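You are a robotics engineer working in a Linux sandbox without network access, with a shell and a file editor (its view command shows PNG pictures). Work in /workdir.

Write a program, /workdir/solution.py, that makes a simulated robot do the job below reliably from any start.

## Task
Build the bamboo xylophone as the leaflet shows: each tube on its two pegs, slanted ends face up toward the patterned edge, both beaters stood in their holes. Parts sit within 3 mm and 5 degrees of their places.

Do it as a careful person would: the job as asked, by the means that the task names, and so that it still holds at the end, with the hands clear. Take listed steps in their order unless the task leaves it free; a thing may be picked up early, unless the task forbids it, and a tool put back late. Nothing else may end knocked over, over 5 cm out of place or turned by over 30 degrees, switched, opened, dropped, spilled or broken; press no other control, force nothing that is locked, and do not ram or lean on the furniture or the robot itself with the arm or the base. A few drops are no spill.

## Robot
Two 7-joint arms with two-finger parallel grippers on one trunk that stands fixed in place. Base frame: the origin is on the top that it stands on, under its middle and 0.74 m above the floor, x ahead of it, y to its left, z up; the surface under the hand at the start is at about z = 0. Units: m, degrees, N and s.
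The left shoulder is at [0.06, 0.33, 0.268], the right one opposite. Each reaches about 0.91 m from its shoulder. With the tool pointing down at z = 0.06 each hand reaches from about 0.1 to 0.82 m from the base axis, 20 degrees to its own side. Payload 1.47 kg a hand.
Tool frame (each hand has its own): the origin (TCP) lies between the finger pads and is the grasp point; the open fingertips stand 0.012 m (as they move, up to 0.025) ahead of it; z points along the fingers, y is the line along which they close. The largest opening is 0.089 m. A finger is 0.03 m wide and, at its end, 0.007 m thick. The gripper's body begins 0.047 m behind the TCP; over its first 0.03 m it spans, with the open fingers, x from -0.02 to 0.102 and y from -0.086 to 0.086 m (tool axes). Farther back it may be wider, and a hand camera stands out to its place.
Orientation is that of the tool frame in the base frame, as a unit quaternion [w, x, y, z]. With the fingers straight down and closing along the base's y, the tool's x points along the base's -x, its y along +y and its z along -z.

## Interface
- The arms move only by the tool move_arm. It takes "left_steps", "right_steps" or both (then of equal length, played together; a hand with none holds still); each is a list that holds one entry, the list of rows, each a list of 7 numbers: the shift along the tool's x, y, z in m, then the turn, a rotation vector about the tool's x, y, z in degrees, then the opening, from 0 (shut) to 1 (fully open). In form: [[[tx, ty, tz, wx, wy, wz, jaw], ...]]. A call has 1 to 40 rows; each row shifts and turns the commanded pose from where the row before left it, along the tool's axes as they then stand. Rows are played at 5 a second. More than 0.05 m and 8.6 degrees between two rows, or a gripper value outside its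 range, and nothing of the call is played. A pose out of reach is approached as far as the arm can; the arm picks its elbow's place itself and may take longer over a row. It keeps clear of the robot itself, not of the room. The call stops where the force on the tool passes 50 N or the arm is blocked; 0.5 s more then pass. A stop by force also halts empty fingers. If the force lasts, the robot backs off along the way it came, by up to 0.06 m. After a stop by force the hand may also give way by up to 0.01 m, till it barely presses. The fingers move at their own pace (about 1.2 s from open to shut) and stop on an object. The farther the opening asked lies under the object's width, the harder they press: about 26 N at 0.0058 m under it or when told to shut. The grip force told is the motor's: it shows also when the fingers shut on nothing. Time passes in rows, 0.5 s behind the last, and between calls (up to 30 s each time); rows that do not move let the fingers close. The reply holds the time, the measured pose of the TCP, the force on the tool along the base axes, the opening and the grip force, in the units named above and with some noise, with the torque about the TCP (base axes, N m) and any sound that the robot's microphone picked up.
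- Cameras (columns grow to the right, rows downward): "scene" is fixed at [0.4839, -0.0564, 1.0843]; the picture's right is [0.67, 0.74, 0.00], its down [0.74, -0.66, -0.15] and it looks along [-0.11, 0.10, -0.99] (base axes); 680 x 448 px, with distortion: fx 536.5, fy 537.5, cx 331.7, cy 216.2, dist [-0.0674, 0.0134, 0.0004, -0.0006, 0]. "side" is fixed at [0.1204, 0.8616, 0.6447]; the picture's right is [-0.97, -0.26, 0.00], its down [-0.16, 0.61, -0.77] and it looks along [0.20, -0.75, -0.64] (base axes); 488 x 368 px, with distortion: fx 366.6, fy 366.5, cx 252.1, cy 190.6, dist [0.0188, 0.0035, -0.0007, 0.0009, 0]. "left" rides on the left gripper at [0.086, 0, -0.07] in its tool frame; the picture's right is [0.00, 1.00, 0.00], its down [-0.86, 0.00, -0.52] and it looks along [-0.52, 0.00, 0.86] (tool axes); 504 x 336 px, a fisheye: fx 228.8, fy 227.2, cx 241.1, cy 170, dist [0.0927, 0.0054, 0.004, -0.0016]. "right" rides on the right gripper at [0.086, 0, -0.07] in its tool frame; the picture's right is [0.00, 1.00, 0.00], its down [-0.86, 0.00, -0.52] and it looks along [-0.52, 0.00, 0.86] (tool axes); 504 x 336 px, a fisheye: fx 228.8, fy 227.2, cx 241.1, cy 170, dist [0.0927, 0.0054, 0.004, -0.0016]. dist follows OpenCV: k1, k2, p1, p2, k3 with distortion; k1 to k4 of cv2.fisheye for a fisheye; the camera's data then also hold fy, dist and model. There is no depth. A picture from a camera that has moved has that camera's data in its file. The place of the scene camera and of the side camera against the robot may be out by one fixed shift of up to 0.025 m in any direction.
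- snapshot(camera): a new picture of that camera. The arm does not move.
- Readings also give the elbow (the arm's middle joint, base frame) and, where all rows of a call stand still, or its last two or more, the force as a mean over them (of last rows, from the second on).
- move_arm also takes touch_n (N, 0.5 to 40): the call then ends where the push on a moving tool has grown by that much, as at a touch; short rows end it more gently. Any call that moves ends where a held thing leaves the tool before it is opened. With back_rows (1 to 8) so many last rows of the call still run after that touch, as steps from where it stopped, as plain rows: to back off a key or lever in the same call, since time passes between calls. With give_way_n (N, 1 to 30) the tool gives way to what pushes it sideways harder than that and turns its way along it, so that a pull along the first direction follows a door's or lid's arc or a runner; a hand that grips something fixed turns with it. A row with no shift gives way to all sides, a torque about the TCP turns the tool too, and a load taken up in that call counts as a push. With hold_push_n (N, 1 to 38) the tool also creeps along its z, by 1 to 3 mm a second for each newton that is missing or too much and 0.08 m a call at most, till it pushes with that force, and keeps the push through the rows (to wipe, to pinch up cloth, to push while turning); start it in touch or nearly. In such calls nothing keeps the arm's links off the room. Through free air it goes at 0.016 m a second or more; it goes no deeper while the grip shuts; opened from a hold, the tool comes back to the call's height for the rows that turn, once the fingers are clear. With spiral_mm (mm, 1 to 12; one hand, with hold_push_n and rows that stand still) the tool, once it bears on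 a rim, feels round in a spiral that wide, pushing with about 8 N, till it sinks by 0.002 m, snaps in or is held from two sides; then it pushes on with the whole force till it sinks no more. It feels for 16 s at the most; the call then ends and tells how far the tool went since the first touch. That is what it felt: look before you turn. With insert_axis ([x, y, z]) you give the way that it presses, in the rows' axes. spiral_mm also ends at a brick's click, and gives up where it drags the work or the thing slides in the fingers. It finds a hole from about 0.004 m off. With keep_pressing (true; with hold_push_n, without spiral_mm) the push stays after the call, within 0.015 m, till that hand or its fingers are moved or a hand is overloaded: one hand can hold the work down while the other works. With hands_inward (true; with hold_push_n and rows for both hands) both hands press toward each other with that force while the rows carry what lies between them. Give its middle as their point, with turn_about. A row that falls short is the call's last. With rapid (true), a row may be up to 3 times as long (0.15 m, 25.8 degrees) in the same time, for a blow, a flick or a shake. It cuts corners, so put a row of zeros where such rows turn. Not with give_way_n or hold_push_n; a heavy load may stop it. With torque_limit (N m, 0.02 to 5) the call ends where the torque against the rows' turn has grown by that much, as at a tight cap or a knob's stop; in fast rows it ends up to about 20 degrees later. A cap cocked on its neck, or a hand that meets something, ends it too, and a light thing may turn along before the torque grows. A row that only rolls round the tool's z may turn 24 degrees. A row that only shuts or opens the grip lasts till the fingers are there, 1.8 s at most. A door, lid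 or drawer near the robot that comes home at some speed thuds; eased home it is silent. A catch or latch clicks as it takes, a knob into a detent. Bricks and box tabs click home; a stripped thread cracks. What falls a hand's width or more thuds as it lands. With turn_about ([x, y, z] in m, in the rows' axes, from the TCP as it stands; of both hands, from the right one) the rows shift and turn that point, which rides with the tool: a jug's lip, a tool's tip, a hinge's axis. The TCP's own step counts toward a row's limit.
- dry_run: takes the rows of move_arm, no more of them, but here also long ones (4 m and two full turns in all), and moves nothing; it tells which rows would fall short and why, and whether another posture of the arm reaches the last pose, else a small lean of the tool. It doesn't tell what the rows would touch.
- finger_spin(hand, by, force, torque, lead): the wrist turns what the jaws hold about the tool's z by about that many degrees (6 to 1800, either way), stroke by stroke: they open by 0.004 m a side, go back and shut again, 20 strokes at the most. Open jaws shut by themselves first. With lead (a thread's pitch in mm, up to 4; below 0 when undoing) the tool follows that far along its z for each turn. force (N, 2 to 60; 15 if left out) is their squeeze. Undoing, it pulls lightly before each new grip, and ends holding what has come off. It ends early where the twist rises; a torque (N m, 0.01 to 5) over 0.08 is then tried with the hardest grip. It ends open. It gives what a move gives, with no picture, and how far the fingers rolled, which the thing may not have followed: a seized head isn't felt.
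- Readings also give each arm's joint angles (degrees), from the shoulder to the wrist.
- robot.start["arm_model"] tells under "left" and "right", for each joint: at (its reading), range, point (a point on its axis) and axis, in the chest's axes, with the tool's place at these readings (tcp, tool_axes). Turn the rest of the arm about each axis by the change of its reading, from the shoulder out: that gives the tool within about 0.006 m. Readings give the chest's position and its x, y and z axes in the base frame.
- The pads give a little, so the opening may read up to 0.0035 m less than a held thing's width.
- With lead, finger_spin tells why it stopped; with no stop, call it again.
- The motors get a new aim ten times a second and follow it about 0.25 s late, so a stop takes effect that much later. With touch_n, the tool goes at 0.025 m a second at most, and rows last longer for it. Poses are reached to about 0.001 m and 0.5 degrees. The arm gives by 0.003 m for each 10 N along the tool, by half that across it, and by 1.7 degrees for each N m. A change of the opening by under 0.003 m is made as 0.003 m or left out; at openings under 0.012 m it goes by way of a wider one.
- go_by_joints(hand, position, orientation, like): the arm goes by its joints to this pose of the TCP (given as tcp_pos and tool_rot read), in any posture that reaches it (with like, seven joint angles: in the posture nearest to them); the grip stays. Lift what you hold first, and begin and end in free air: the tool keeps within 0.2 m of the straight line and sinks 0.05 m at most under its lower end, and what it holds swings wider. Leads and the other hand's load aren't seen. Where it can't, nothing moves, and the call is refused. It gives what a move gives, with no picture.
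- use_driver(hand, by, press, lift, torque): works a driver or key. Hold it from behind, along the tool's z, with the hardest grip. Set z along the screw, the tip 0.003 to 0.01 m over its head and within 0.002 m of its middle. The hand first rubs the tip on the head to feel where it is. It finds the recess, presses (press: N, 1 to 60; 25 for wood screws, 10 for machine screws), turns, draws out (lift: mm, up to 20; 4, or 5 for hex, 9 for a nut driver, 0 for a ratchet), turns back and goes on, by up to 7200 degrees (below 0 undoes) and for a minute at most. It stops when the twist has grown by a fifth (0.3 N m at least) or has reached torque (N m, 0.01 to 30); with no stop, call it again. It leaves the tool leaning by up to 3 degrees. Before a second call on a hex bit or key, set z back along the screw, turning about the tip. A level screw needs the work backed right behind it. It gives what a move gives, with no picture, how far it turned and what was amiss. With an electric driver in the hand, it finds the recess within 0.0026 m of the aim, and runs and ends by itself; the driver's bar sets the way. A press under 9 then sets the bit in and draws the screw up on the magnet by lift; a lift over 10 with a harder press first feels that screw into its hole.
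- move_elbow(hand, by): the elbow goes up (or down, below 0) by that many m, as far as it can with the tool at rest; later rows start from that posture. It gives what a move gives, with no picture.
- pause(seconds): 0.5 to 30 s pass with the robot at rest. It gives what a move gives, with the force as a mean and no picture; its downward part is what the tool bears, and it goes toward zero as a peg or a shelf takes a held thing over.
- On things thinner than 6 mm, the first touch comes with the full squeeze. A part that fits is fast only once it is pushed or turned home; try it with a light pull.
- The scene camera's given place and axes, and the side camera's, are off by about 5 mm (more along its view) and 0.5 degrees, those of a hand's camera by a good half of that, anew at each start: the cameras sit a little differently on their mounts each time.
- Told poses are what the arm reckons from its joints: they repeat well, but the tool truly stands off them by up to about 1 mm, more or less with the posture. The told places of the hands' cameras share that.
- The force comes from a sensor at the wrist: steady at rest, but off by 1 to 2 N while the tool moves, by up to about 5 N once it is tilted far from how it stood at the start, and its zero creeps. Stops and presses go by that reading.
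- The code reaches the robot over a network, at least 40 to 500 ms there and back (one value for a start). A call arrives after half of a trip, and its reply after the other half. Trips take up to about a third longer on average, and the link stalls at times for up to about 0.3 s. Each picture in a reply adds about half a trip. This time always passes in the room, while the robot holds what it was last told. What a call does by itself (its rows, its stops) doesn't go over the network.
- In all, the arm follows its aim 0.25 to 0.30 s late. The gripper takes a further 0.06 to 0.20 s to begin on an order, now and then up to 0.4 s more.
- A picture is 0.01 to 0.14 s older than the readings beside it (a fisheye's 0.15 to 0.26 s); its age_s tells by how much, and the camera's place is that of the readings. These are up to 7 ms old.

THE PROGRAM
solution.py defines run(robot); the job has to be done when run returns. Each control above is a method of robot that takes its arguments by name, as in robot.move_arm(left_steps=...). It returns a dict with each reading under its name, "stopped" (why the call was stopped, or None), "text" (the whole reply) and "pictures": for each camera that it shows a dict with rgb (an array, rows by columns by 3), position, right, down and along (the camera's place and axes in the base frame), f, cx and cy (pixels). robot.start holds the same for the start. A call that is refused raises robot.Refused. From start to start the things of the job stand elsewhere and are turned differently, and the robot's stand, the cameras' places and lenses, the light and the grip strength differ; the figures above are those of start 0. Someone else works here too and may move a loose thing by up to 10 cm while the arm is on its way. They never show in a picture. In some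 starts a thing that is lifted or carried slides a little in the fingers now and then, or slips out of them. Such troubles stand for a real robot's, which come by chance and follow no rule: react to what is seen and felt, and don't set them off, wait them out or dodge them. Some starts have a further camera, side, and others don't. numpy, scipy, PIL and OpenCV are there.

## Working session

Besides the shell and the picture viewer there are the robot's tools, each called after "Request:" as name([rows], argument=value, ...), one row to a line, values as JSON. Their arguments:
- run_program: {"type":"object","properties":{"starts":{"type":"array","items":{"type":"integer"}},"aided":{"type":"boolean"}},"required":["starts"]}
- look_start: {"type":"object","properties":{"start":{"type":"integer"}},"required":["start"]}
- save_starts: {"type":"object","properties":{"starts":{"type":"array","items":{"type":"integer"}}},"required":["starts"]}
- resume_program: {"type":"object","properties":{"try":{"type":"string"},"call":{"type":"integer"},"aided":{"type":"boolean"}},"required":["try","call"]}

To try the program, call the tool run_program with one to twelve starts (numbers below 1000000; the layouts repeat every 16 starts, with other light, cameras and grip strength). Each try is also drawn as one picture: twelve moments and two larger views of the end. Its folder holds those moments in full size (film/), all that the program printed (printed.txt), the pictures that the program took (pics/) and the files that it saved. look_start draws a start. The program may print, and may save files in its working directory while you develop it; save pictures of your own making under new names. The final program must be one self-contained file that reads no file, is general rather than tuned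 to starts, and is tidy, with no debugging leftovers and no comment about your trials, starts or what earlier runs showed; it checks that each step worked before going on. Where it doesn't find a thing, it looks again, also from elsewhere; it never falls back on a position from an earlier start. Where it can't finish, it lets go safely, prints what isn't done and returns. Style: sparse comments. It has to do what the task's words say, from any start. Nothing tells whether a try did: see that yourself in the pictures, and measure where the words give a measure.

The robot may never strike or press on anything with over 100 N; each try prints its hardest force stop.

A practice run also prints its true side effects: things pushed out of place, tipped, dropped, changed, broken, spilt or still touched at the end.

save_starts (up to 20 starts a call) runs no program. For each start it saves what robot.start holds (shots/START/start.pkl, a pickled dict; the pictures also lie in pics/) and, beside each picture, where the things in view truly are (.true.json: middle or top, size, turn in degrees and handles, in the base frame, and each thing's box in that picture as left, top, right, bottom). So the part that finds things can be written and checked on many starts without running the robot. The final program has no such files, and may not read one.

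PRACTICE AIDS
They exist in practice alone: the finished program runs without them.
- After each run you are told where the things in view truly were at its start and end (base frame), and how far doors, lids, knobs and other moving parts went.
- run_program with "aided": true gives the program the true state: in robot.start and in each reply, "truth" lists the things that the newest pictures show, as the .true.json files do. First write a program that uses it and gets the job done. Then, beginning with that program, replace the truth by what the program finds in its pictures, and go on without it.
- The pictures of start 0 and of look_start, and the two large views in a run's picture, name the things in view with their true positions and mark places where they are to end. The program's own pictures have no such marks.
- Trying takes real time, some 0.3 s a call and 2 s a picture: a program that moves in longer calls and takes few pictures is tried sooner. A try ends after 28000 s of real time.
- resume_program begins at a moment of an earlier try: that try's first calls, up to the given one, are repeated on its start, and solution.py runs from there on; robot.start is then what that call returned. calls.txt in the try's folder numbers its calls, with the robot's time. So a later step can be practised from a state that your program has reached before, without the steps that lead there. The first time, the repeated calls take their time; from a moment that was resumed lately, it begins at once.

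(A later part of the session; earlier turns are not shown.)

Request:
run_program(starts=[70,71,73,75,76,77,78,79,80,81,84,106])

```text
start 70: the program ran to its end; ended at 967 s after 639 calls; force stops 0; side effects: none; picture: runs/045_start70/film.png
truly, at the start (base frame, m): xylophone board middle [0.377, 0.101, 0.009], turned -82.0 degrees; trestle middle [0.356, -0.26, 0.07], turned -84.0 degrees; beater middle [0.344, -0.136, 0.063], turned -84.0 degrees; trestle middle [0.404, -0.255, 0.07], turned -84.0 degrees; beater middle [0.392, -0.131, 0.063], turned -84.0 degrees; pink banded bamboo tube middle [0.209, 0.291, 0.009], turned -54.0 degrees; purple banded bamboo tube middle [0.194, -0.027, 0.009], turned 24.0 degrees; blue banded bamboo tube middle [0.539, 0.035, 0.009], turned 158.0 degrees; teal banded bamboo tube middle [0.198, 0.568, 0.009], turned -62.0 degrees; green banded bamboo tube middle [0.113, -0.175, 0.009], turned 101.0 degrees; yellow banded bamboo tube middle [0.168, 0.137, 0.009], turned 11.0 degrees; orange banded bamboo tube middle [0.355, 0.449, 0.009], turned -74.0 degrees; red banded bamboo tube middle [0.284, 0.37, 0.009], turned -87.0 degrees; xylophone leaflet middle [0.559, 0.48, 0.133], turned -90.0 degrees; grooved post middle [0.715, 0.275, 0.073], turned 90.0 degrees; grooved post middle [0.715, 0.315, 0.073], turned 90.0 degrees
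truly, at the end (base frame, m): xylophone board middle [0.377, 0.101, 0.009], turned -82.0 degrees; trestle middle [0.338, 0.094, 0.07], turned -88.0 degrees; beater middle [0.333, 0.224, 0.063], turned -18.0 degrees; trestle middle [0.416, 0.105, 0.07], turned -75.0 degrees; beater middle [0.382, 0.231, 0.063], turned -37.0 degrees; pink banded bamboo tube middle [0.362, 0.199, 0.066], turned -82.0 degrees; purple banded bamboo tube middle [0.367, 0.17, 0.074], turned -82.0 degrees; blue banded bamboo tube middle [0.371, 0.143, 0.082], turned -82.0 degrees; teal banded bamboo tube middle [0.375, 0.116, 0.09], turned -82.0 degrees; green banded bamboo tube middle [0.379, 0.087, 0.098], turned -82.0 degrees; yellow banded bamboo tube middle [0.383, 0.06, 0.106], turned -82.0 degrees; orange banded bamboo tube middle [0.387, 0.032, 0.114], turned -82.0 degrees; red banded bamboo tube middle [0.392, 0.004, 0.122], turned -82.0 degrees
the beater 1 leans
the beater 2 leans
The xylophone is built.
cpu 91 pics 142

start 71: the program ran to its end; ended at 1092 s after 727 calls; force stops 0; side effects: none; picture: runs/045_start71/film.png
truly, at the start (base frame, m): xylophone board middle [0.405, 0.033, 0.009], turned 174.0 degrees; trestle middle [0.33, -0.287, 0.07], turned -101.0 degrees; beater middle [0.354, -0.165, 0.063], turned -101.0 degrees; trestle middle [0.377, -0.296, 0.07], turned -101.0 degrees; beater middle [0.401, -0.174, 0.063], turned -101.0 degrees; pink banded bamboo tube middle [0.16, 0.2, 0.009], turned -63.0 degrees; purple banded bamboo tube middle [0.205, -0.241, 0.009], turned 180.0 degrees; blue banded bamboo tube middle [0.327, 0.195, 0.009], turned 75.0 degrees; teal banded bamboo tube middle [0.259, 0.438, 0.009], turned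 -97.0 degrees; green banded bamboo tube middle [0.186, -0.019, 0.009], turned 32.0 degrees; yellow banded bamboo tube middle [0.346, 0.261, 0.009], turned -89.0 degrees; orange banded bamboo tube middle [0.165, 0.532, 0.009], turned 100.0 degrees; red banded bamboo tube middle [0.318, 0.37, 0.009], turned -79.0 degrees; lantern leaflet middle [0.551, -0.33, 0.133], turned 90.0 degrees; trestle stand middle [0.356, -0.278, 0.009], turned -101.0 degrees; xylophone leaflet middle [0.558, 0.381, 0.133], turned -93.0 degrees
truly, at the end (base frame, m): xylophone board middle [0.405, 0.034, 0.009], turned 174.0 degrees; trestle middle [0.408, 0.073, 0.07], turned 167.0 degrees; beater middle [0.529, -0.004, 0.063], turned -95.0 degrees; trestle middle [0.4, -0.006, 0.07], turned -179.0 degrees; beater middle [0.534, 0.046, 0.063], turned -6.0 degrees; pink banded bamboo tube middle [0.503, 0.024, 0.066], turned 174.0 degrees; purple banded bamboo tube middle [0.475, 0.027, 0.074], turned 175.0 degrees; blue banded bamboo tube middle [0.448, 0.029, 0.082], turned 174.0 degrees; teal banded bamboo tube middle [0.42, 0.031, 0.09], turned 174.0 degrees; green banded bamboo tube middle [0.392, 0.035, 0.098], turned 174.0 degrees; yellow banded bamboo tube middle [0.364, 0.037, 0.106], turned 174.0 degrees; orange banded bamboo tube middle [0.337, 0.041, 0.114], turned 174.0 degrees; red banded bamboo tube middle [0.309, 0.043, 0.122], turned 174.0 degrees
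the pink tube is not where it was; looking again
the pink tube did not stay where it was put; looking again
the beater 2 leans
The xylophone is built.
cpu 126 pics 170

start 73: the program ran to its end; ended at 1290 s after 889 calls; force stops 0; side effects: none; picture: runs/045_start73/film.png
truly, at the start (base frame, m): xylophone board middle [0.452, -0.009, 0.009], turned 0.0 degrees; trestle middle [0.342, -0.331, 0.07], turned -94.0 degrees; beater middle [0.353, -0.207, 0.063], turned -94.0 degrees; trestle middle [0.39, -0.335, 0.07], turned -94.0 degrees; beater middle [0.401, -0.211, 0.063], turned -94.0 degrees; pink banded bamboo tube middle [0.311, 0.53, 0.009], turned -77.0 degrees; purple banded bamboo tube middle [0.216, -0.314, 0.009], turned -98.0 degrees; blue banded bamboo tube middle [0.243, 0.111, 0.009], turned -90.0 degrees; teal banded bamboo tube middle [0.252, 0.411, 0.009], turned -170.0 degrees; green banded bamboo tube middle [0.159, -0.155, 0.009], turned 0.0 degrees; yellow banded bamboo tube middle [0.209, -0.009, 0.009], turned 174.0 degrees; orange banded bamboo tube middle [0.264, 0.293, 0.009], turned -84.0 degrees; red banded bamboo tube middle [0.204, 0.231, 0.009], turned -98.0 degrees; lantern leaflet middle [0.551, -0.38, 0.133], turned 90.0 degrees; trestle stand middle [0.367, -0.32, 0.009], turned -94.0 degrees; grooved post middle [0.715, 0.175, 0.073], turned 90.0 degrees
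truly, at the end (base frame, m): xylophone board middle [0.452, -0.01, 0.009], turned 0.0 degrees; trestle middle [0.454, 0.03, 0.07], turned 7.0 degrees; beater middle [0.325, 0.015, 0.063], turned -68.0 degrees; trestle middle [0.453, -0.05, 0.07], turned -7.0 degrees; beater middle [0.325, -0.035, 0.063], turned -90.0 degrees; pink banded bamboo tube middle [0.354, -0.009, 0.066], turned -1.0 degrees; purple banded bamboo tube middle [0.382, -0.009, 0.074], turned -1.0 degrees; blue banded bamboo tube middle [0.41, -0.009, 0.082], turned -1.0 degrees; teal banded bamboo tube middle [0.438, -0.01, 0.09], turned -1.0 degrees; green banded bamboo tube middle [0.466, -0.01, 0.098], turned -1.0 degrees; yellow banded bamboo tube middle [0.494, -0.01, 0.106], turned 0.0 degrees; orange banded bamboo tube middle [0.522, -0.01, 0.114], turned -1.0 degrees; red banded bamboo tube middle [0.55, -0.011, 0.122], turned -1.0 degrees
the right arm stopped: stopped in row 7 (right hand): the held thing left the tool; the commanded pose is now the measured one; looking again
the right arm stopped: stopped in row 7 (right hand): the held thing left the tool; the commanded pose is now the measured one; looking again
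the beater 2 leans
the beater 2 leans
the beater 2 leans
the beater 1 leans
the beater 1 leans
The xylophone is built.
cpu 133 pics 196

start 75: the program ran to its end; ended at 900 s after 610 calls; force stops 0; side effects: none; picture: runs/045_start75/film.png
truly, at the start (base frame, m): xylophone board middle [0.341, 0.082, 0.009], turned -93.0 degrees; trestle middle [0.329, -0.261, 0.07], turned -89.0 degrees; beater middle [0.328, -0.137, 0.063], turned -89.0 degrees; trestle middle [0.377, -0.26, 0.07], turned -89.0 degrees; beater middle [0.376, -0.136, 0.063], turned -89.0 degrees; pink banded bamboo tube middle [0.391, 0.4, 0.009], turned -73.0 degrees; purple banded bamboo tube middle [0.212, -0.229, 0.009], turned 79.0 degrees; blue banded bamboo tube middle [0.543, 0.11, 0.009], turned -162.0 degrees; teal banded bamboo tube middle [0.35, 0.53, 0.009], turned -167.0 degrees; green banded bamboo tube middle [0.169, -0.077, 0.009], turned -21.0 degrees; yellow banded bamboo tube middle [0.169, 0.119, 0.009], turned -148.0 degrees; orange banded bamboo tube middle [0.285, 0.273, 0.009], turned 91.0 degrees; red banded bamboo tube middle [0.229, 0.329, 0.009], turned -101.0 degrees; trestle stand middle [0.352, -0.247, 0.009], turned -89.0 degrees; lantern leaflet middle [0.551, -0.28, 0.133], turned 90.0 degrees; lantern base middle [0.7, 0.1, 0.011], turned 90.0 degrees
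truly, at the end (base frame, m): xylophone board middle [0.341, 0.082, 0.009], turned -93.0 degrees; trestle middle [0.301, 0.083, 0.07], turned -100.0 degrees; beater middle [0.372, 0.207, 0.063], turned -48.0 degrees; trestle middle [0.38, 0.079, 0.07], turned -86.0 degrees; beater middle [0.322, 0.21, 0.063], turned -48.0 degrees; pink banded bamboo tube middle [0.346, 0.18, 0.066], turned -93.0 degrees; purple banded bamboo tube middle [0.344, 0.152, 0.074], turned -93.0 degrees; blue banded bamboo tube middle [0.343, 0.125, 0.082], turned -93.0 degrees; teal banded bamboo tube middle [0.342, 0.097, 0.09], turned -93.0 degrees; green banded bamboo tube middle [0.341, 0.069, 0.098], turned -93.0 degrees; yellow banded bamboo tube middle [0.338, 0.041, 0.106], turned -93.0 degrees; orange banded bamboo tube middle [0.338, 0.013, 0.114], turned -93.0 degrees; red banded bamboo tube middle [0.335, -0.016, 0.122], turned -92.0 degrees
the beater 2 leans
the beater 2 leans
The xylophone is built.
cpu 89 pics 136

start 76: the program ran to its end; ended at 877 s after 591 calls; force stops 0; side effects: none; picture: runs/045_start76/film.png
truly, at the start (base frame, m): xylophone board middle [0.454, 0.092, 0.009], turned -164.0 degrees; trestle middle [0.334, -0.221, 0.07], turned -97.0 degrees; beater middle [0.35, -0.097, 0.063], turned -97.0 degrees; trestle middle [0.382, -0.227, 0.07], turned -97.0 degrees; beater middle [0.397, -0.103, 0.063], turned -97.0 degrees; pink banded bamboo tube middle [0.244, 0.331, 0.009], turned 110.0 degrees; purple banded bamboo tube middle [0.146, 0.016, 0.009], turned -52.0 degrees; blue banded bamboo tube middle [0.2, 0.183, 0.009], turned -29.0 degrees; teal banded bamboo tube middle [0.302, 0.566, 0.009], turned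 -128.0 degrees; green banded bamboo tube middle [0.137, -0.14, 0.009], turned -58.0 degrees; yellow banded bamboo tube middle [0.352, 0.252, 0.009], turned -95.0 degrees; orange banded bamboo tube middle [0.272, 0.472, 0.009], turned -90.0 degrees; red banded bamboo tube middle [0.289, 0.414, 0.009], turned 76.0 degrees; lantern leaflet middle [0.551, -0.28, 0.133], turned 90.0 degrees; trestle stand middle [0.359, -0.21, 0.009], turned -97.0 degrees; xylophone leaflet middle [0.56, 0.477, 0.133], turned -93.0 degrees
truly, at the end (base frame, m): xylophone board middle [0.454, 0.092, 0.009], turned -164.0 degrees; trestle middle [0.442, 0.13, 0.07], turned -171.0 degrees; beater middle [0.584, 0.105, 0.063], turned -74.0 degrees; trestle middle [0.464, 0.054, 0.07], turned -157.0 degrees; beater middle [0.569, 0.152, 0.063], turned -29.0 degrees; pink banded bamboo tube middle [0.549, 0.12, 0.066], turned -164.0 degrees; purple banded bamboo tube middle [0.522, 0.112, 0.074], turned -164.0 degrees; blue banded bamboo tube middle [0.495, 0.104, 0.082], turned -164.0 degrees; teal banded bamboo tube middle [0.469, 0.096, 0.09], turned -164.0 degrees; green banded bamboo tube middle [0.441, 0.088, 0.098], turned -164.0 degrees; yellow banded bamboo tube middle [0.415, 0.081, 0.106], turned -164.0 degrees; orange banded bamboo tube middle [0.388, 0.073, 0.114], turned -164.0 degrees; red banded bamboo tube middle [0.361, 0.066, 0.122], turned -164.0 degrees
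the blue tube did not stay where it was put; looking again
the beater 2 leans
The xylophone is built.
cpu 101 pics 132

start 77: the program ran to its end; ended at 960 s after 632 calls; force stops 0; side effects: none; picture: runs/045_start77/film.png
truly, at the start (base frame, m): xylophone board middle [0.382, 0.105, 0.009], turned -96.0 degrees; trestle middle [0.341, -0.251, 0.07], turned -78.0 degrees; beater middle [0.317, -0.129, 0.063], turned -78.0 degrees; trestle middle [0.388, -0.241, 0.07], turned -78.0 degrees; beater middle [0.364, -0.119, 0.063], turned -78.0 degrees; pink banded bamboo tube middle [0.253, 0.431, 0.009], turned -85.0 degrees; purple banded bamboo tube middle [0.183, 0.151, 0.009], turned 51.0 degrees; blue banded bamboo tube middle [0.33, 0.329, 0.009], turned -90.0 degrees; teal banded bamboo tube middle [0.331, 0.602, 0.009], turned -85.0 degrees; green banded bamboo tube middle [0.208, -0.141, 0.009], turned 2.0 degrees; yellow banded bamboo tube middle [0.309, 0.293, 0.009], turned -90.0 degrees; orange banded bamboo tube middle [0.299, 0.503, 0.009], turned -83.0 degrees; red banded bamboo tube middle [0.318, 0.373, 0.009], turned -95.0 degrees; xylophone leaflet middle [0.559, 0.48, 0.133], turned -90.0 degrees; lantern leaflet middle [0.551, -0.28, 0.133], turned 90.0 degrees; trestle stand middle [0.362, -0.233, 0.009], turned -78.0 degrees
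truly, at the end (base frame, m): xylophone board middle [0.382, 0.105, 0.009], turned -96.0 degrees; trestle middle [0.343, 0.109, 0.07], turned -103.0 degrees; beater middle [0.371, 0.235, 0.063], turned -51.0 degrees; trestle middle [0.422, 0.1, 0.07], turned -90.0 degrees; beater middle [0.42, 0.23, 0.063], turned -51.0 degrees; pink banded bamboo tube middle [0.394, 0.202, 0.066], turned -96.0 degrees; purple banded bamboo tube middle [0.391, 0.175, 0.074], turned -96.0 degrees; blue banded bamboo tube middle [0.386, 0.147, 0.082], turned -96.0 degrees; teal banded bamboo tube middle [0.384, 0.12, 0.09], turned -96.0 degrees; green banded bamboo tube middle [0.38, 0.092, 0.098], turned -96.0 degrees; yellow banded bamboo tube middle [0.378, 0.065, 0.106], turned -96.0 degrees; orange banded bamboo tube middle [0.374, 0.037, 0.114], turned -96.0 degrees; red banded bamboo tube middle [0.372, 0.009, 0.122], turned -96.0 degrees
the beater 1 leans
the beater 1 leans
the beater 1 leans
The xylophone is built.
cpu 94 pics 139

start 78: the program ran to its end; ended at 916 s after 583 calls; force stops 0; side effects: none; picture: runs/045_start78/film.png
truly, at the start (base frame, m): xylophone board middle [0.306, 0.231, 0.009], turned 175.0 degrees; trestle middle [0.326, -0.026, 0.07], turned -98.0 degrees; beater middle [0.345, 0.097, 0.063], turned -98.0 degrees; trestle middle [0.373, -0.033, 0.07], turned -98.0 degrees; beater middle [0.392, 0.091, 0.063], turned -98.0 degrees; pink banded bamboo tube middle [0.294, 0.571, 0.009], turned -102.0 degrees; purple banded bamboo tube middle [0.118, 0.009, 0.009], turned 130.0 degrees; blue banded bamboo tube middle [0.288, 0.427, 0.009], turned -99.0 degrees; teal banded bamboo tube middle [0.23, 0.675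, 0.009], turned 35.0 degrees; green banded bamboo tube middle [0.189, -0.175, 0.009], turned -14.0 degrees; yellow banded bamboo tube middle [0.262, 0.376, 0.009], turned -85.0 degrees; orange banded bamboo tube middle [0.131, 0.506, 0.009], turned -68.0 degrees; red banded bamboo tube middle [0.335, 0.486, 0.009], turned -87.0 degrees; lantern leaflet middle [0.551, -0.18, 0.133], turned 90.0 degrees; trestle stand middle [0.351, -0.016, 0.009], turned -98.0 degrees; lantern roof middle [0.75, 0.02, 0.031], turned 90.0 degrees
truly, at the end (base frame, m): xylophone board middle [0.306, 0.231, 0.009], turned 175.0 degrees; trestle middle [0.309, 0.271, 0.07], turned 169.0 degrees; beater middle [0.434, 0.246, 0.063], turned -50.0 degrees; trestle middle [0.302, 0.192, 0.07], turned -178.0 degrees; beater middle [0.431, 0.196, 0.063], turned -95.0 degrees; pink banded bamboo tube middle [0.404, 0.224, 0.066], turned 175.0 degrees; purple banded bamboo tube middle [0.376, 0.226, 0.074], turned 175.0 degrees; blue banded bamboo tube middle [0.348, 0.227, 0.082], turned 175.0 degrees; teal banded bamboo tube middle [0.321, 0.23, 0.09], turned 175.0 degrees; green banded bamboo tube middle [0.293, 0.232, 0.098], turned 175.0 degrees; yellow banded bamboo tube middle [0.265, 0.234, 0.106], turned 175.0 degrees; orange banded bamboo tube middle [0.238, 0.236, 0.114], turned 175.0 degrees; red banded bamboo tube middle [0.209, 0.239, 0.122], turned 175.0 degrees
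the pink tube is not where it was; looking again
The xylophone is built.
cpu 95 pics 130

start 79: the program ran to its end; ended at 920 s after 613 calls; force stops 0; side effects: none; picture: runs/045_start79/film.png
truly, at the start (base frame, m): xylophone board middle [0.298, 0.049, 0.009], turned -2.0 degrees; trestle middle [0.364, -0.325, 0.07], turned -92.0 degrees; beater middle [0.37, -0.201, 0.063], turned -92.0 degrees; trestle middle [0.412, -0.327, 0.07], turned -92.0 degrees; beater middle [0.418, -0.202, 0.063], turned -92.0 degrees; pink banded bamboo tube middle [0.327, 0.356, 0.009], turned -73.0 degrees; purple banded bamboo tube middle [0.195, -0.244, 0.009], turned 178.0 degrees; blue banded bamboo tube middle [0.318, 0.236, 0.009], turned -86.0 degrees; teal banded bamboo tube middle [0.338, 0.48, 0.009], turned 12.0 degrees; green banded bamboo tube middle [0.356, -0.123, 0.009], turned 73.0 degrees; yellow banded bamboo tube middle [0.362, 0.188, 0.009], turned -86.0 degrees; orange banded bamboo tube middle [0.41, 0.444, 0.009], turned -1.0 degrees; red banded bamboo tube middle [0.284, 0.287, 0.009], turned -90.0 degrees; trestle stand middle [0.389, -0.313, 0.009], turned -92.0 degrees; lantern leaflet middle [0.551, -0.38, 0.133], turned 90.0 degrees; xylophone leaflet middle [0.566, 0.371, 0.133], turned -91.0 degrees
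truly, at the end (base frame, m): xylophone board middle [0.298, 0.049, 0.009], turned -2.0 degrees; trestle middle [0.301, 0.089, 0.07], turned 5.0 degrees; beater middle [0.172, 0.078, 0.063], turned -47.0 degrees; trestle middle [0.298, 0.01, 0.07], turned -9.0 degrees; beater middle [0.171, 0.028, 0.063], turned -48.0 degrees; pink banded bamboo tube middle [0.2, 0.053, 0.066], turned -2.0 degrees; purple banded bamboo tube middle [0.228, 0.052, 0.074], turned -2.0 degrees; blue banded bamboo tube middle [0.255, 0.052, 0.082], turned -2.0 degrees; teal banded bamboo tube middle [0.284, 0.051, 0.09], turned -2.0 degrees; green banded bamboo tube middle [0.312, 0.049, 0.098], turned -2.0 degrees; yellow banded bamboo tube middle [0.34, 0.049, 0.106], turned -2.0 degrees; orange banded bamboo tube middle [0.368, 0.048, 0.114], turned -2.0 degrees; red banded bamboo tube middle [0.396, 0.047, 0.122], turned -2.0 degrees
the beater 1 leans
the beater 1 leans
The xylophone is built.
cpu 88 pics 136

start 80: the program ran to its end; ended at 1093 s after 650 calls; force stops 0; side effects: none; picture: runs/045_start80/film.png
truly, at the start (base frame, m): xylophone board middle [0.464, -0.017, 0.009], turned -174.0 degrees; trestle middle [0.354, -0.297, 0.07], turned -86.0 degrees; beater middle [0.347, -0.172, 0.063], turned -86.0 degrees; trestle middle [0.402, -0.293, 0.07], turned -86.0 degrees; beater middle [0.395, -0.169, 0.063], turned -86.0 degrees; pink banded bamboo tube middle [0.368, 0.17, 0.009], turned 101.0 degrees; purple banded bamboo tube middle [0.216, -0.312, 0.009], turned 117.0 degrees; blue banded bamboo tube middle [0.171, 0.168, 0.009], turned -79.0 degrees; teal banded bamboo tube middle [0.29, 0.495, 0.009], turned -128.0 degrees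; green banded bamboo tube middle [0.226, -0.169, 0.009], turned -143.0 degrees; yellow banded bamboo tube middle [0.166, -0.011, 0.009], turned -128.0 degrees; orange banded bamboo tube middle [0.313, 0.368, 0.009], turned -98.0 degrees; red banded bamboo tube middle [0.319, 0.316, 0.009], turned -87.0 degrees; grooved post middle [0.715, 0.175, 0.073], turned 90.0 degrees; spindle middle [0.715, 0.135, 0.047], turned 90.0 degrees; grooved post middle [0.715, 0.215, 0.073], turned 90.0 degrees
truly, at the end (base frame, m): xylophone board middle [0.465, -0.016, 0.009], turned -174.0 degrees; trestle middle [0.459, 0.023, 0.07], turned 180.0 degrees; beater middle [0.588, 0.022, 0.063], turned -83.0 degrees; trestle middle [0.468, -0.056, 0.07], turned -167.0 degrees; beater middle [0.594, -0.028, 0.063], turned -84.0 degrees; pink banded bamboo tube middle [0.562, -0.005, 0.066], turned -174.0 degrees; purple banded bamboo tube middle [0.535, -0.008, 0.074], turned -174.0 degrees; blue banded bamboo tube middle [0.508, -0.012, 0.082], turned -174.0 degrees; teal banded bamboo tube middle [0.48, -0.015, 0.09], turned -174.0 degrees; green banded bamboo tube middle [0.452, -0.018, 0.098], turned -174.0 degrees; yellow banded bamboo tube middle [0.424, -0.022, 0.106], turned -174.0 degrees; orange banded bamboo tube middle [0.396, -0.025, 0.114], turned -174.0 degrees; red banded bamboo tube middle [0.368, -0.027, 0.122], turned -174.0 degrees
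the left arm stopped: stopped in row 8 (left hand): the arm was blocked (arm near the other arm); the commanded pose is now the measured one; looking 
the beater 2 leans
the beater 2 leans
The xylophone is built.
cpu 93 pics 144

start 81: the program ran to its end; ended at 825 s after 536 calls; force stops 0; side effects: none; picture: runs/045_start81/film.png
truly, at the start (base frame, m): xylophone board middle [0.294, 0.071, 0.009], turned -168.0 degrees; trestle middle [0.333, -0.25, 0.07], turned -91.0 degrees; beater middle [0.337, -0.125, 0.063], turned -91.0 degrees; trestle middle [0.381, -0.251, 0.07], turned -91.0 degrees; beater middle [0.385, -0.126, 0.063], turned -91.0 degrees; pink banded bamboo tube middle [0.224, 0.576, 0.009], turned -109.0 degrees; purple banded bamboo tube middle [0.202, -0.208, 0.009], turned 152.0 degrees; blue banded bamboo tube middle [0.257, 0.286, 0.009], turned -96.0 degrees; teal banded bamboo tube middle [0.29, 0.483, 0.009], turned -91.0 degrees; green banded bamboo tube middle [0.074, -0.149, 0.009], turned 131.0 degrees; yellow banded bamboo tube middle [0.292, 0.222, 0.009], turned -85.0 degrees; orange banded bamboo tube middle [0.273, 0.403, 0.009], turned -99.0 degrees; red banded bamboo tube middle [0.295, 0.336, 0.009], turned -95.0 degrees; lantern leaflet middle [0.551, -0.33, 0.133], turned 90.0 degrees; trestle stand middle [0.357, -0.237, 0.009], turned -91.0 degrees; xylophone leaflet middle [0.561, 0.422, 0.133], turned -91.0 degrees
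truly, at the end (base frame, m): xylophone board middle [0.294, 0.071, 0.009], turned -168.0 degrees; trestle middle [0.285, 0.11, 0.07], turned -174.0 degrees; beater middle [0.414, 0.123, 0.063], turned -78.0 degrees; trestle middle [0.302, 0.032, 0.07], turned -161.0 degrees; beater middle [0.424, 0.074, 0.063], turned -78.0 degrees; pink banded bamboo tube middle [0.39, 0.092, 0.066], turned -168.0 degrees; purple banded bamboo tube middle [0.364, 0.086, 0.074], turned -168.0 degrees; blue banded bamboo tube middle [0.336, 0.081, 0.082], turned -168.0 degrees; teal banded bamboo tube middle [0.309, 0.074, 0.09], turned -168.0 degrees; green banded bamboo tube middle [0.282, 0.069, 0.098], turned -168.0 degrees; yellow banded bamboo tube middle [0.254, 0.063, 0.106], turned -168.0 degrees; orange banded bamboo tube middle [0.227, 0.056, 0.114], turned -168.0 degrees; red banded bamboo tube middle [0.2, 0.05, 0.122], turned -168.0 degrees
The xylophone is built.
cpu 84 pics 118

start 84: the program ran to its end; ended at 5704 s after 3201 calls; force stops 0; side effects: none; picture: runs/045_start84/film.png
truly, at the start (base frame, m): xylophone board middle [0.439, -0.217, 0.009], turned -21.0 degrees; trestle middle [0.345, -0.519, 0.07], turned -90.0 degrees; beater middle [0.346, -0.394, 0.063], turned -90.0 degrees; trestle middle [0.393, -0.519, 0.07], turned -90.0 degrees; beater middle [0.394, -0.394, 0.063], turned -90.0 degrees; pink banded bamboo tube middle [0.314, 0.089, 0.009], turned -96.0 degrees; purple banded bamboo tube middle [0.114, -0.481, 0.009], turned 107.0 degrees; blue banded bamboo tube middle [0.169, -0.171, 0.009], turned -81.0 degrees; teal banded bamboo tube middle [0.132, 0.115, 0.009], turned 77.0 degrees; green banded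 bamboo tube middle [0.201, -0.62, 0.009], turned -162.0 degrees; yellow banded bamboo tube middle [0.139, -0.09, 0.009], turned 69.0 degrees; orange banded bamboo tube middle [0.232, 0.315, 0.009], turned 123.0 degrees; red banded bamboo tube middle [0.194, 0.018, 0.009], turned 97.0 degrees; xylophone leaflet middle [0.556, 0.161, 0.133], turned -88.0 degrees; grooved post middle [0.715, -0.025, 0.073], turned 90.0 degrees; grooved post middle [0.715, 0.015, 0.073], turned 90.0 degrees
truly, at the end (base frame, m): xylophone board middle [0.44, -0.217, 0.009], turned -21.0 degrees; trestle middle [0.447, -0.191, 0.076], turned -24.0 degrees; beater middle [0.299, -0.13, 0.017], turned -140.0 degrees; trestle middle [0.416, -0.264, 0.076], turned -37.0 degrees; beater middle [0.312, -0.196, 0.063], turned -66.0 degrees; pink banded bamboo tube middle [0.347, -0.177, 0.064], turned -19.0 degrees; purple banded bamboo tube middle [0.369, -0.191, 0.074], turned -21.0 degrees; blue banded bamboo tube middle [0.393, -0.204, 0.085], turned -21.0 degrees; teal banded bamboo tube middle [0.416, -0.218, 0.095], turned -22.0 degrees; green banded bamboo tube middle [0.44, -0.232, 0.105], turned -23.0 degrees; yellow banded bamboo tube middle [0.463, -0.246, 0.116], turned -23.0 degrees; orange banded bamboo tube middle [0.486, -0.26, 0.126], turned -24.0 degrees; red banded bamboo tube middle [0.51, -0.274, 0.136], turned -24.0 degrees
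the trestle 1 was not found; looking again
the trestle 1 was not found; looking again
the trestle 1 was not found; looking again
the trestle 1 was not found; looking again
the trestle 1 was not found; looking again
the trestle 1 was not found; looking again
the trestle 1 cannot be taken to its seat from where it lies; looking again
Not in place: trestle 1, trestle 2, pink tube, purple tube, blue tube, teal tube, green tube, yellow tube, orange tube, red tube, beater 1, beater 2.
cpu 1076 pics 736

start 106: the program ran to its end; ended at 1009 s after 675 calls; force stops 0; side effects: none; picture: runs/045_start106/film.png
truly, at the start (base frame, m): xylophone board middle [0.455, -0.213, 0.009], turned -175.0 degrees; trestle middle [0.269, -0.531, 0.07], turned -111.0 degrees; beater middle [0.314, -0.415, 0.063], turned -111.0 degrees; trestle middle [0.314, -0.548, 0.07], turned -111.0 degrees; beater middle [0.359, -0.432, 0.063], turned -111.0 degrees; pink banded bamboo tube middle [0.176, 0.056, 0.009], turned -138.0 degrees; purple banded bamboo tube middle [0.22, -0.337, 0.009], turned 95.0 degrees; blue banded bamboo tube middle [0.158, -0.122, 0.009], turned 1.0 degrees; teal banded bamboo tube middle [0.186, 0.2, 0.009], turned -139.0 degrees; green banded bamboo tube middle [0.052, -0.497, 0.009], turned -163.0 degrees; yellow banded bamboo tube middle [0.417, -0.061, 0.009], turned 86.0 degrees; orange banded bamboo tube middle [0.343, 0.073, 0.009], turned -97.0 degrees; red banded bamboo tube middle [0.348, 0.013, 0.009], turned -92.0 degrees; trestle stand middle [0.296, -0.527, 0.009], turned -111.0 degrees; xylophone leaflet middle [0.559, 0.18, 0.133], turned -90.0 degrees; grooved post middle [0.715, -0.025, 0.073], turned 90.0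 degrees
truly, at the end (base frame, m): xylophone board middle [0.456, -0.213, 0.009], turned -175.0 degrees; trestle middle [0.458, -0.253, 0.07], turned -168.0 degrees; beater middle [0.581, -0.177, 0.063], turned -85.0 degrees; trestle middle [0.451, -0.174, 0.07], turned 178.0 degrees; beater middle [0.585, -0.227, 0.063], turned -85.0 degrees; pink banded bamboo tube middle [0.554, -0.205, 0.066], turned -175.0 degrees; purple banded bamboo tube middle [0.526, -0.208, 0.074], turned -175.0 degrees; blue banded bamboo tube middle [0.498, -0.21, 0.082], turned -175.0 degrees; teal banded bamboo tube middle [0.471, -0.212, 0.09], turned -175.0 degrees; green banded bamboo tube middle [0.442, -0.215, 0.098], turned -175.0 degrees; yellow banded bamboo tube middle [0.414, -0.217, 0.106], turned -175.0 degrees; orange banded bamboo tube middle [0.387, -0.219, 0.114], turned -175.0 degrees; red banded bamboo tube middle [0.359, -0.222, 0.122], turned -175.0 degrees
the yellow tube did not stay where it was put; looking again
the red tube is not where it was; looking again
the beater 2 leans
The xylophone is built.
cpu 113 pics 152
```

```bash
cd /workdir; awk '/== red tube/{f=1} f{print; n++} n>150{exit}' runs/045_start84/dev.txt | grep -v "dry run" | sed 's/\[pic \([0-9]*\) c\([0-9]*\) t=[0-9]*\]/p\1c\2/g' | cut -c1-200
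```

```text
== red tube 792.0 688.4
   options 64 19
   plan True right [ -0.    0.   19.3 180.    0.  180. ] 0.29 [  70.1   -19.74   -0.89  113.44   -0.47   86.2  -118.  ] [ 36.64   6.3  -28.13 118.79   4.28  56.85 -63.01] height 0.18
   p98c460   check red tube [-0.4  -0.28 -0.64  0.13  0.06 -1.15] [0.95 0.91 0.82] [-0.36 -0.33 -0.64]
   p99c463   check red tube [-0.   -0.03 -0.37 -0.01  0.03 -0.38] [0.94 0.91 0.83] [ 0.   -0.03 -0.37]
   at pick [-0.48  0.12  0.1   0.08 -0.01  0.01] [ 0.1 -0.1  0.8]
   gripped 0.0179 [-0.1  0.1  0.5] [-0.34 -0.16  0.4   0.08 -0.01  0.01]
   p100c470   held [0.14 0.04 0.62 0.12 0.04 0.59] [0.95 0.91 0.83] 0.0179
   p101c474   held [ 0.06 -0.1  -0.05 -0.13  0.01 -0.07] [0.83 0.91 0.43] 0.0179
   base board 9 [-0.4  -0.74  0.2  -0.05  0.01  0.02] [0.8 0.  0.5]
   align [-0.46  0.21 35.39  0.07 -0.08  0.07]
   p102c477   held [ 0.    0.01  0.01 -0.   -0.   -0.02] [0.84 0.91 0.48] 0.0179
   base board 9 [ 0.31  0.04 -0.14 -0.06 -0.09  0.  ] [0.82 0.   0.51]
   align [-0.62  0.16 27.28  0.13 -0.05  0.12]
   down 0.0 0.0 [0.4  0.56 0.18] [ 0.2 -0.1  1.1] stopped in row 20 (right hand): the force on the tool changed by as much as was 
   p103c481   held [-0.    0.05  0.1   0.03  0.04 -0.21] [0.93 0.86 0.61] 0.0179
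   is at [-0.83  0.31  0.28  0.16  0.14 -0.12]
   p104c485   base board 10 [-0.33  0.29  0.02  0.31  0.03  0.01] [0.86 0.   0.59]
   base board 0 [-0.04  0.17 -0.13 -0.09  0.04 -0.03] [0.89 0.   0.  ]
   check red tube [-0.07  0.3   0.07 -0.08  0.07 -2.71] [0.94 0.   0.87] [ 0.3  -0.04  0.07]
== beater 1 844.0 688.4
   options 29 444
   plan True right [  -0.    -0.    18.2 -135.     0.  -180. ] 0.08 [ -12.13  -24.59    0.85  117.15    0.7    88.72 -147.  ] [   8.75  -34.82   19.48  158.08   13.23   55.89 -141.95] height 0.21
   p105c493   check beater 1 [ 0.   -0.   -0.   -0.    0.33 -0.31] [0.67 0.89 0.  ] [ 0.55 -0.57 -0.02]
   p106c496   check beater 1 [-0.    0.   -0.    0.    0.2   0.07] [0.67 0.89 0.  ] [-0.12 -0.35 -0.  ]
   at pick [-0.24  0.25  0.52  0.18  0.1   0.31] [-0.1  0.2  0.6]
   gripped 0.0156 [ 0.  -0.1  0.8] [-0.16  0.18  0.42  0.18 -0.01  0.27]
   p107c503   held [ 0.05 -0.19  0.01 -0.3  -8.16  0.34] [0.78 0.79 0.12] 0.0156
   p108c507   held [-0.09 -0.09  0.   -0.04  0.15  0.04] [0.69 0.71 0.62] 0.0156
   base board 10 [ 1.41 -0.23  0.54  0.01  0.03  0.08] [0.84 0.68 0.78]
   base board 0 [-0.84 -0.01 -0.38 -0.11 -0.02 -0.08] [0.88 0.91 0.  ]
   align [-0.44 -0.24 28.89  0.04  0.26 -0.11]
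   p109c510   held [-0.03 -0.04 -0.    0.01  0.03 -0.01] [0.73 0.5  0.62] 0.0156
   base board 10 [ 0.74 -0.37  0.38 -0.01  0.03  0.05] [0.85 0.67 0.73]
   base board 0 [-0.78  0.01 -0.37 -0.04 -0.03 -0.05] [0.83 0.9  0.  ]
   align [-0.32 -0.17 19.83  0.09  0.29 -0.12]
   down 0.0 0.0 [ 0.85 -0.16  0.22] [0.1 0.  1.3] stopped in row 14 (right hand): the force on the tool changed by as much as was 
   felt 4.2128120461581835 4.0
   p110c514   held [ 0.06  0.05 -0.   -0.   -0.22  0.01] [0.   0.79 0.  ] 0.0156
   is at [ 0.09  0.65 -0.03  0.09  0.19 -0.07]
   p111c517   held [ 0.07  0.08  0.   -0.   -0.25  0.  ] [0.   0.79 0.  ] 0.0156
   base board 10 [ 1.14 -0.17  0.1   0.14  0.    0.04] [0.76 0.39 0.74]
   base board 0 [-1.24  0.06 -0.14  0.02  0.01 -0.05] [0.87 0.7  0.  ]
   align [ 0.23 -2.09  2.46 -0.09 -0.22 -0.75]
   corner [-0.79  1.15  0.  ] [-0.52 -0.46 -0.  ] [1.4 1.4 0.7]
   p112c522   base board 11 [1.14 0.76 0.22 0.33 0.   0.04] [0.84 0.26 0.72]
   base board 0 [-1.3  -0.34 -0.24 -0.23 -0.01 -0.04] [0.84 0.74 0.  ]
   check beater 1 [ 0.   -0.   -0.   -0.17  4.32 -4.08] [0.67 0.89 0.  ] [ 9.64 -3.94 -0.54]
the beater 1 leans
== beater 1 897.5 688.4
   options 74 768
   plan True right [ -0.    0.   18.2 180.    0.  180. ] 0.04 [ 24.24 -30.37  -1.   121.01   3.73  93.51 -91.  ] [ 24.85 -32.79   3.37 158.22   2.23  54.54 -88.12] height 0.17
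   p113c530   check beater 1 [-0.   -0.   -0.   -0.   -0.03  0.41] [0.67 0.89 0.  ] [-0.67 -0.25  0.05]
   p114c533   check beater 1 [-0.   -0.   -0.   -0.    0.05 -0.1 ] [0.67 0.89 0.  ] [ 0.2  -0.01 -0.02]
   at pick [-0.36 -0.05  0.21  0.21 -0.14 -0.12] [ 0.  -0.2  0.7]
   gripped 0.016 [-0.1  0.3  0.5] [-0.33 -0.13  0.42  0.2  -0.07 -0.22]
   p115c540   held [-0.46  0.22 -0.   -0.28  0.09  0.29] [0.76 0.8  0.67] 0.016
   p116c544   held [-0.   -0.12 -0.    0.09  0.59 -0.09] [0.76 0.8  0.44] 0.016
   base board 10 [ 0.64  0.03  0.48  0.06 -0.    0.05] [0.85 0.53 0.75]
   base board 0 [-1.09 -0.18 -0.43 -0.03  0.   -0.03] [0.71 0.9  0.  ]
   align [-1.11  0.55 28.26 -0.01  0.7   0.06]
   p117c547   held [-0.02 -0.09 -0.    0.07 -0.89 -0.07] [0.76 0.8  0.67] 0.016
   base board 10 [ 1.57 -0.08  0.62  0.05 -0.01  0.03] [0.87 0.6  0.82]
   base board 0 [-0.91 -0.03 -0.58  0.07  0.02 -0.05] [0.88 0.9  0.  ]
   align [ 1.31 -0.6  19.82 -0.12 -0.72 -0.03]
   down 0.0 0.0 [ 0.08 -0.22 -0.29] [0.  0.  1.3] stopped in row 14 (right hand): the force on the tool changed by as much as was 
   felt 3.753648557795193 4.0
   p118c551   held [-0.01  0.03 -0.    0.01 -0.05 -0.01] [0.  0.8 0. ] 0.016
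   is at [ 0.47  0.56 -0.04 -0.12 -0.24  0.18]
   p119c554   held [ 0.1   0.03 -0.   -0.   -0.24  0.  ] [0.  0.8 0. ] 0.016
   base board 10 [ 0.78  0.13  0.45 -0.15 -0.02  0.04] [0.84 0.39 0.82]
   base board 0 [-0.86 -0.07 -0.65  0.03 -0.   -0.05] [0.84 0.7  0.  ]
   align [ 0.86 -3.1   2.77 -0.08 -0.3  -1.29]
   corner [-0.7   1.52  0.  ] [-0.77 -0.06 -0.  ] [2.1 0.8 0.6]
   p120c559   base board 11 [0.78 0.17 0.54 0.08 0.   0.06] [0.8  0.26 0.71]
   base board 0 [-0.86 -0.09 -0.51  0.03  0.01 -0.05] [0.85 0.88 0.  ]
   check beater 1 [-0.   -0.   -0.    0.    0.07  2.09] [0.67 0.89 0.  ] [-3.29 -1.64 -0.07]
the beater 1 leans
== beater 1 946.7 688.4
   options 78 766
   plan True right [  0.   -0.   18.2 -45.    0.  180. ] 0.08 [ 28.76 -39.45  -0.14 127.98  -0.18  89.38 139.  ] [ 28.6  -32.73  -0.46 158.29  -0.32  54.43 138.76] height 0.17
   p121c567   check beater 1 [-0.   -0.    0.    0.   -0.64 -0.2 ] [0.67 0.89 0.  ] [-0.16  1.16  0.01]
   p122c570   check beater 1 [-0.   -0.    0.   -0.    0.16 -0.1 ] [0.67 0.89 0.  ] [ 0.28 -0.18  0.01]
   at pick [ 0.31  0.29 -0.23  0.01  0.11  0.  ] [0.3 0.1 0.5]
   gripped 0.0156 [0.2 0.2 0.6] [ 0.28  0.21 -0.03 -0.15  0.11  0.  ]
   p123c577   held [-0.5  -0.11 -0.    0.24  0.2  -0.25] [0.87 0.79 0.62] 0.0156
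   p124c581   held [ 0.05  0.07 -0.   -0.06  0.28  0.06] [0.87 0.79 0.5 ] 0.0156
   base board 10 [ 0.73  0.75 -0.23 -0.2   0.01  0.01] [0.86 0.6  0.83]
   base board 0 [-0.62 -0.92  0.28 -0.05  0.   -0.01] [0.76 0.81 0.  ]
   align [ 1.06 -0.2  28.88  0.39 -0.48 -0.14]
   p125c584   held [ 0.06 -0.07 -0.    0.05 -0.32 -0.05] [0.85 0.79 0.62] 0.0156
   base board 10 [ 0.86  1.    0.25  0.07 -0.03  0.01] [0.82 0.54 0.82]
   base board 0 [-0.87 -0.35 -0.38  0.15  0.05 -0.01] [0.82 0.79 0.  ]
   align [-0.38  0.88 20.41 -0.3   0.18  0.33]
   down 0.0 0.0 [-0.18  0.41 -0.29] [-0.2  0.   1.1] stopped in row 14 (right hand): the force on the tool changed by as much as was 
   felt 3.5418407741430102 4.0
   p126c588   held [-0.09 -0.03 -0.   -0.   -0.03  0.  ] [0.   0.79 0.  ] 0.0156
   is at [ 0.33  0.02  0.23  0.18 -0.2   0.08]
   p127c591   held [ 0.09  0.28 -0.    0.   -0.42  0.  ] [0.   0.79 0.  ] 0.0156
   base board 10 [ 0.57  0.18  0.25 -0.13 -0.06 -0.02] [0.81 0.5  0.8 ]
   base board 0 [-0.66 -0.55 -0.12 -0.01  0.05  0.03] [0.8  0.44 0.  ]
   align [ 0.11 -4.32  2.8   0.42  0.1  -1.61]
   corner [-0.74  1.7   0.  ] [-0.25  0.2  -0.  ] [2.  0.  0.5]
   p128c596   base board 11 [ 0.51  0.07 -0.17  0.08 -0.    0.01] [0.89 0.89 0.81]
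   base board 0 [-0.46 -1.4   0.24 -0.11 -0.03 -0.01] [0.75 0.   0.  ]
   check beater 1 [-0.   -0.    0.    0.   -0.09 -0.61] [0.67 0.89 0.  ] [ 0.9   0.59 -0.01]
== beater 2 999.8 688.4
   options 42 224
   plan True right [ -0.    0.   18.2 180.    0.  180. ] 0.11 [ -11.79  -33.33   -0.7   123.45   -0.09   91.13 -103.  ] [  19.41  -24.66   14.31  151.83    7.46   52.38 -131.56] height 0.26
   p129c604   check beater 2 [-0.   -0.    0.   -0.01 -0.8   1.47] [0.67 0.89 0.  ] [-2.6   1.37  0.02]
   p130c607   check beater 2 [ 0.   -0.   -0.    0.    0.09  0.07] [0.67 0.89 0.  ] [-0.11 -0.16 -0.  ]
   at pick [-0.32 -0.41 -0.02  0.22  0.14  0.22] [-0.1 -0.1  0.9]
   gripped 0.016 [-0.2 -0.1  0.7] [-0.32 -0.51 -0.12  0.22  0.06  0.3 ]
   p131c614   held [-0.49 -0.09 -0.68 -2.11 10.47  1.76] [0.13 0.8  0.44] 0.016
   off [-1.25  0.82 -5.42 -0.45 -0.39  0.74] None
   p132c618   held [  6.05  -0.29   0.4   -0.54 -14.79   0.44] [0.25 0.12 0.44] 0.0168
   base board 11 [-0.96  2.92  0.24  0.83 -0.04  0.08] [0.31 0.77 0.05]
   base board 0 [-0.34  1.17 -0.18 -0.21 -0.    0.01] [0.52 0.63 0.  ]
   align [ 26.78  -1.45  33.14   0.21 -15.18  -0.75]
   off [  6.08   2.14 -10.61  -0.67 -10.62   0.2 ] stopped in row 3 (right hand): the force on the tool changed by as much as was asked; the commanded pose now lies on the row's line, as far along as 
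the right arm stopped: stopped in row 3 (right hand): the force on the tool changed by as much as was asked; the commanded pose now lies on the row's line, as far along as the tool got; looking again
   p133c621   held [-7.35  1.94 -0.06 -1.22 -3.99  1.48] [0.32 0.   0.44] 0.0164
there is no way to carry the beater 2
   p134c630   p135c633   p136c636   p137c639   p138c644   p139c647   p140c650   p141c653   base board 11 [-5.18  0.29  0.4  -0.13  0.   -0.01] [0.3  0.17 0.18]
   base board 0 [-0.1  -1.37  0.01  0.12 -0.01 -0.02] [0.61 0.41 0.  ]
   base stand 0 [-0.53 -0.43  0.23 -0.15 -0.03 -0.  ] [0.98 0.   0.  ]
   check pink tube [-7.05 -3.36 -0.35  1.82  0.01  0.92] [0.88 0.45 0.71] [-0.65  7.78 -0.35]
   p142c658   p143c661   p144c667   p145c670   base board 11 [-4.35  2.18  0.68  0.51  0.03  0.02] [0.25 0.13 0.14]
   base board 0 [ 0.2   1.52  0.   -0.07  0.03  0.02] [0.61 0.35 0.  ]
   check pink tube [-6.19 -3.67 -0.69  2.08 -0.25  3.2 ] [0.94 0.93 0.82] [-1.24  7.09 -0.69]
   check purple tube [-0.72 -5.22  1.21  0.61 -0.01  2.82] [0.88 0.54 0.8 ] [-4.63  2.52  1.21]
   p146c676   p147c679   p148c685   p149c688   base board 10 [-5.34  1.94  0.9   0.57  0.02 -0.03] [0.26 0.08 0.17]
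   base board 0 [-0.21  0.59 -0.03  0.07 -0.01 -0.01] [0.48 0.36 0.  ]
   check purple tube [-1.06 -5.16  1.34  0.7  -0.29  3.37] [0.97 0.93 0.85] [-4.45  2.81  1.34]
   check blue tube [ 4.07 -6.26  2.05 -0.26 -0.17  2.23] [0.77 0.5  0.65] [-7.29 -1.6   2.05]
   p150c694   p151c697   p152c703   p153c706   base board 9 [-2.01 -0.58 -0.29  0.15 -0.03  0.04] [0.12 0.31 0.08]
   base board 0 [ 0.05 -0.3  -0.13  0.01 -0.06 -0.  ] [0.48 0.57 0.  ]
   check blue tube [ 3.62 -6.44  3.51 -0.05 -0.19  3.44] [0.97 0.95 0.87] [-7.3  -1.12  3.51]
   check teal tube [ 8.76 -7.23  5.36 -1.02 -0.5   4.15] [0.86 0.45 0.72] [-9.85 -5.65  5.36]
   p154c712   p155c715   p156c721   p157c724   base board 8 [-0.88  0.24  0.06  0.33  0.03  0.04] [0.12 0.33 0.08]
   base board 0 [ 0.06  0.19  0.11  0.03  0.04 -0.01] [0.4  0.58 0.  ]
   check teal tube [ 8.53 -7.36  5.69 -0.94 -0.17  3.73] [0.99 0.95 0.85] [-9.89 -5.39  5.69]
   check green tube [13.4  -8.11  7.14 -1.66 -0.57  5.13] [0.83 0.56 0.64] [-12.31  -9.68   7.14]
   p158c730   p159c733   p160c739   p161c742   base board 7 [-1.16 -0.2   0.37  0.2   0.01  0.02] [0.12 0.23 0.1 ]
   base board 0 [-0.13 -0.11  0.37  0.05  0.07 -0.  ] [0.41 0.68 0.  ]
   check green tube [13.56 -8.48  8.13 -1.58 -0.22  4.23] [0.98 0.95 0.84] [-12.72  -9.7    8.12]
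   check yellow tube [20.5  -7.43  3.82 -3.12 -0.99 10.91] [0.53 0.12 0.38] [-14.18 -16.57   3.81]
   p162c748   p163c751   p164c757   p165c760   base board 6 [-1.14  0.03  0.15  0.27  0.02 -0.01] [0.16 0.22 0.08]
   base board 0 [-0.1   0.01 -0.02  0.03  0.06 -0.01] [0.5  0.27 0.  ]
   check yellow tube [  8.14  -9.19  11.39  -2.47  -0.12 -78.54] [0.7  0.22 0.22] [-11.47  -4.38  11.39]
   check orange tube [ 12.56 -10.43  13.96  -3.08  -0.31 -39.25] [0.74 0.02 0.15] [-14.18  -8.09  13.96]
```

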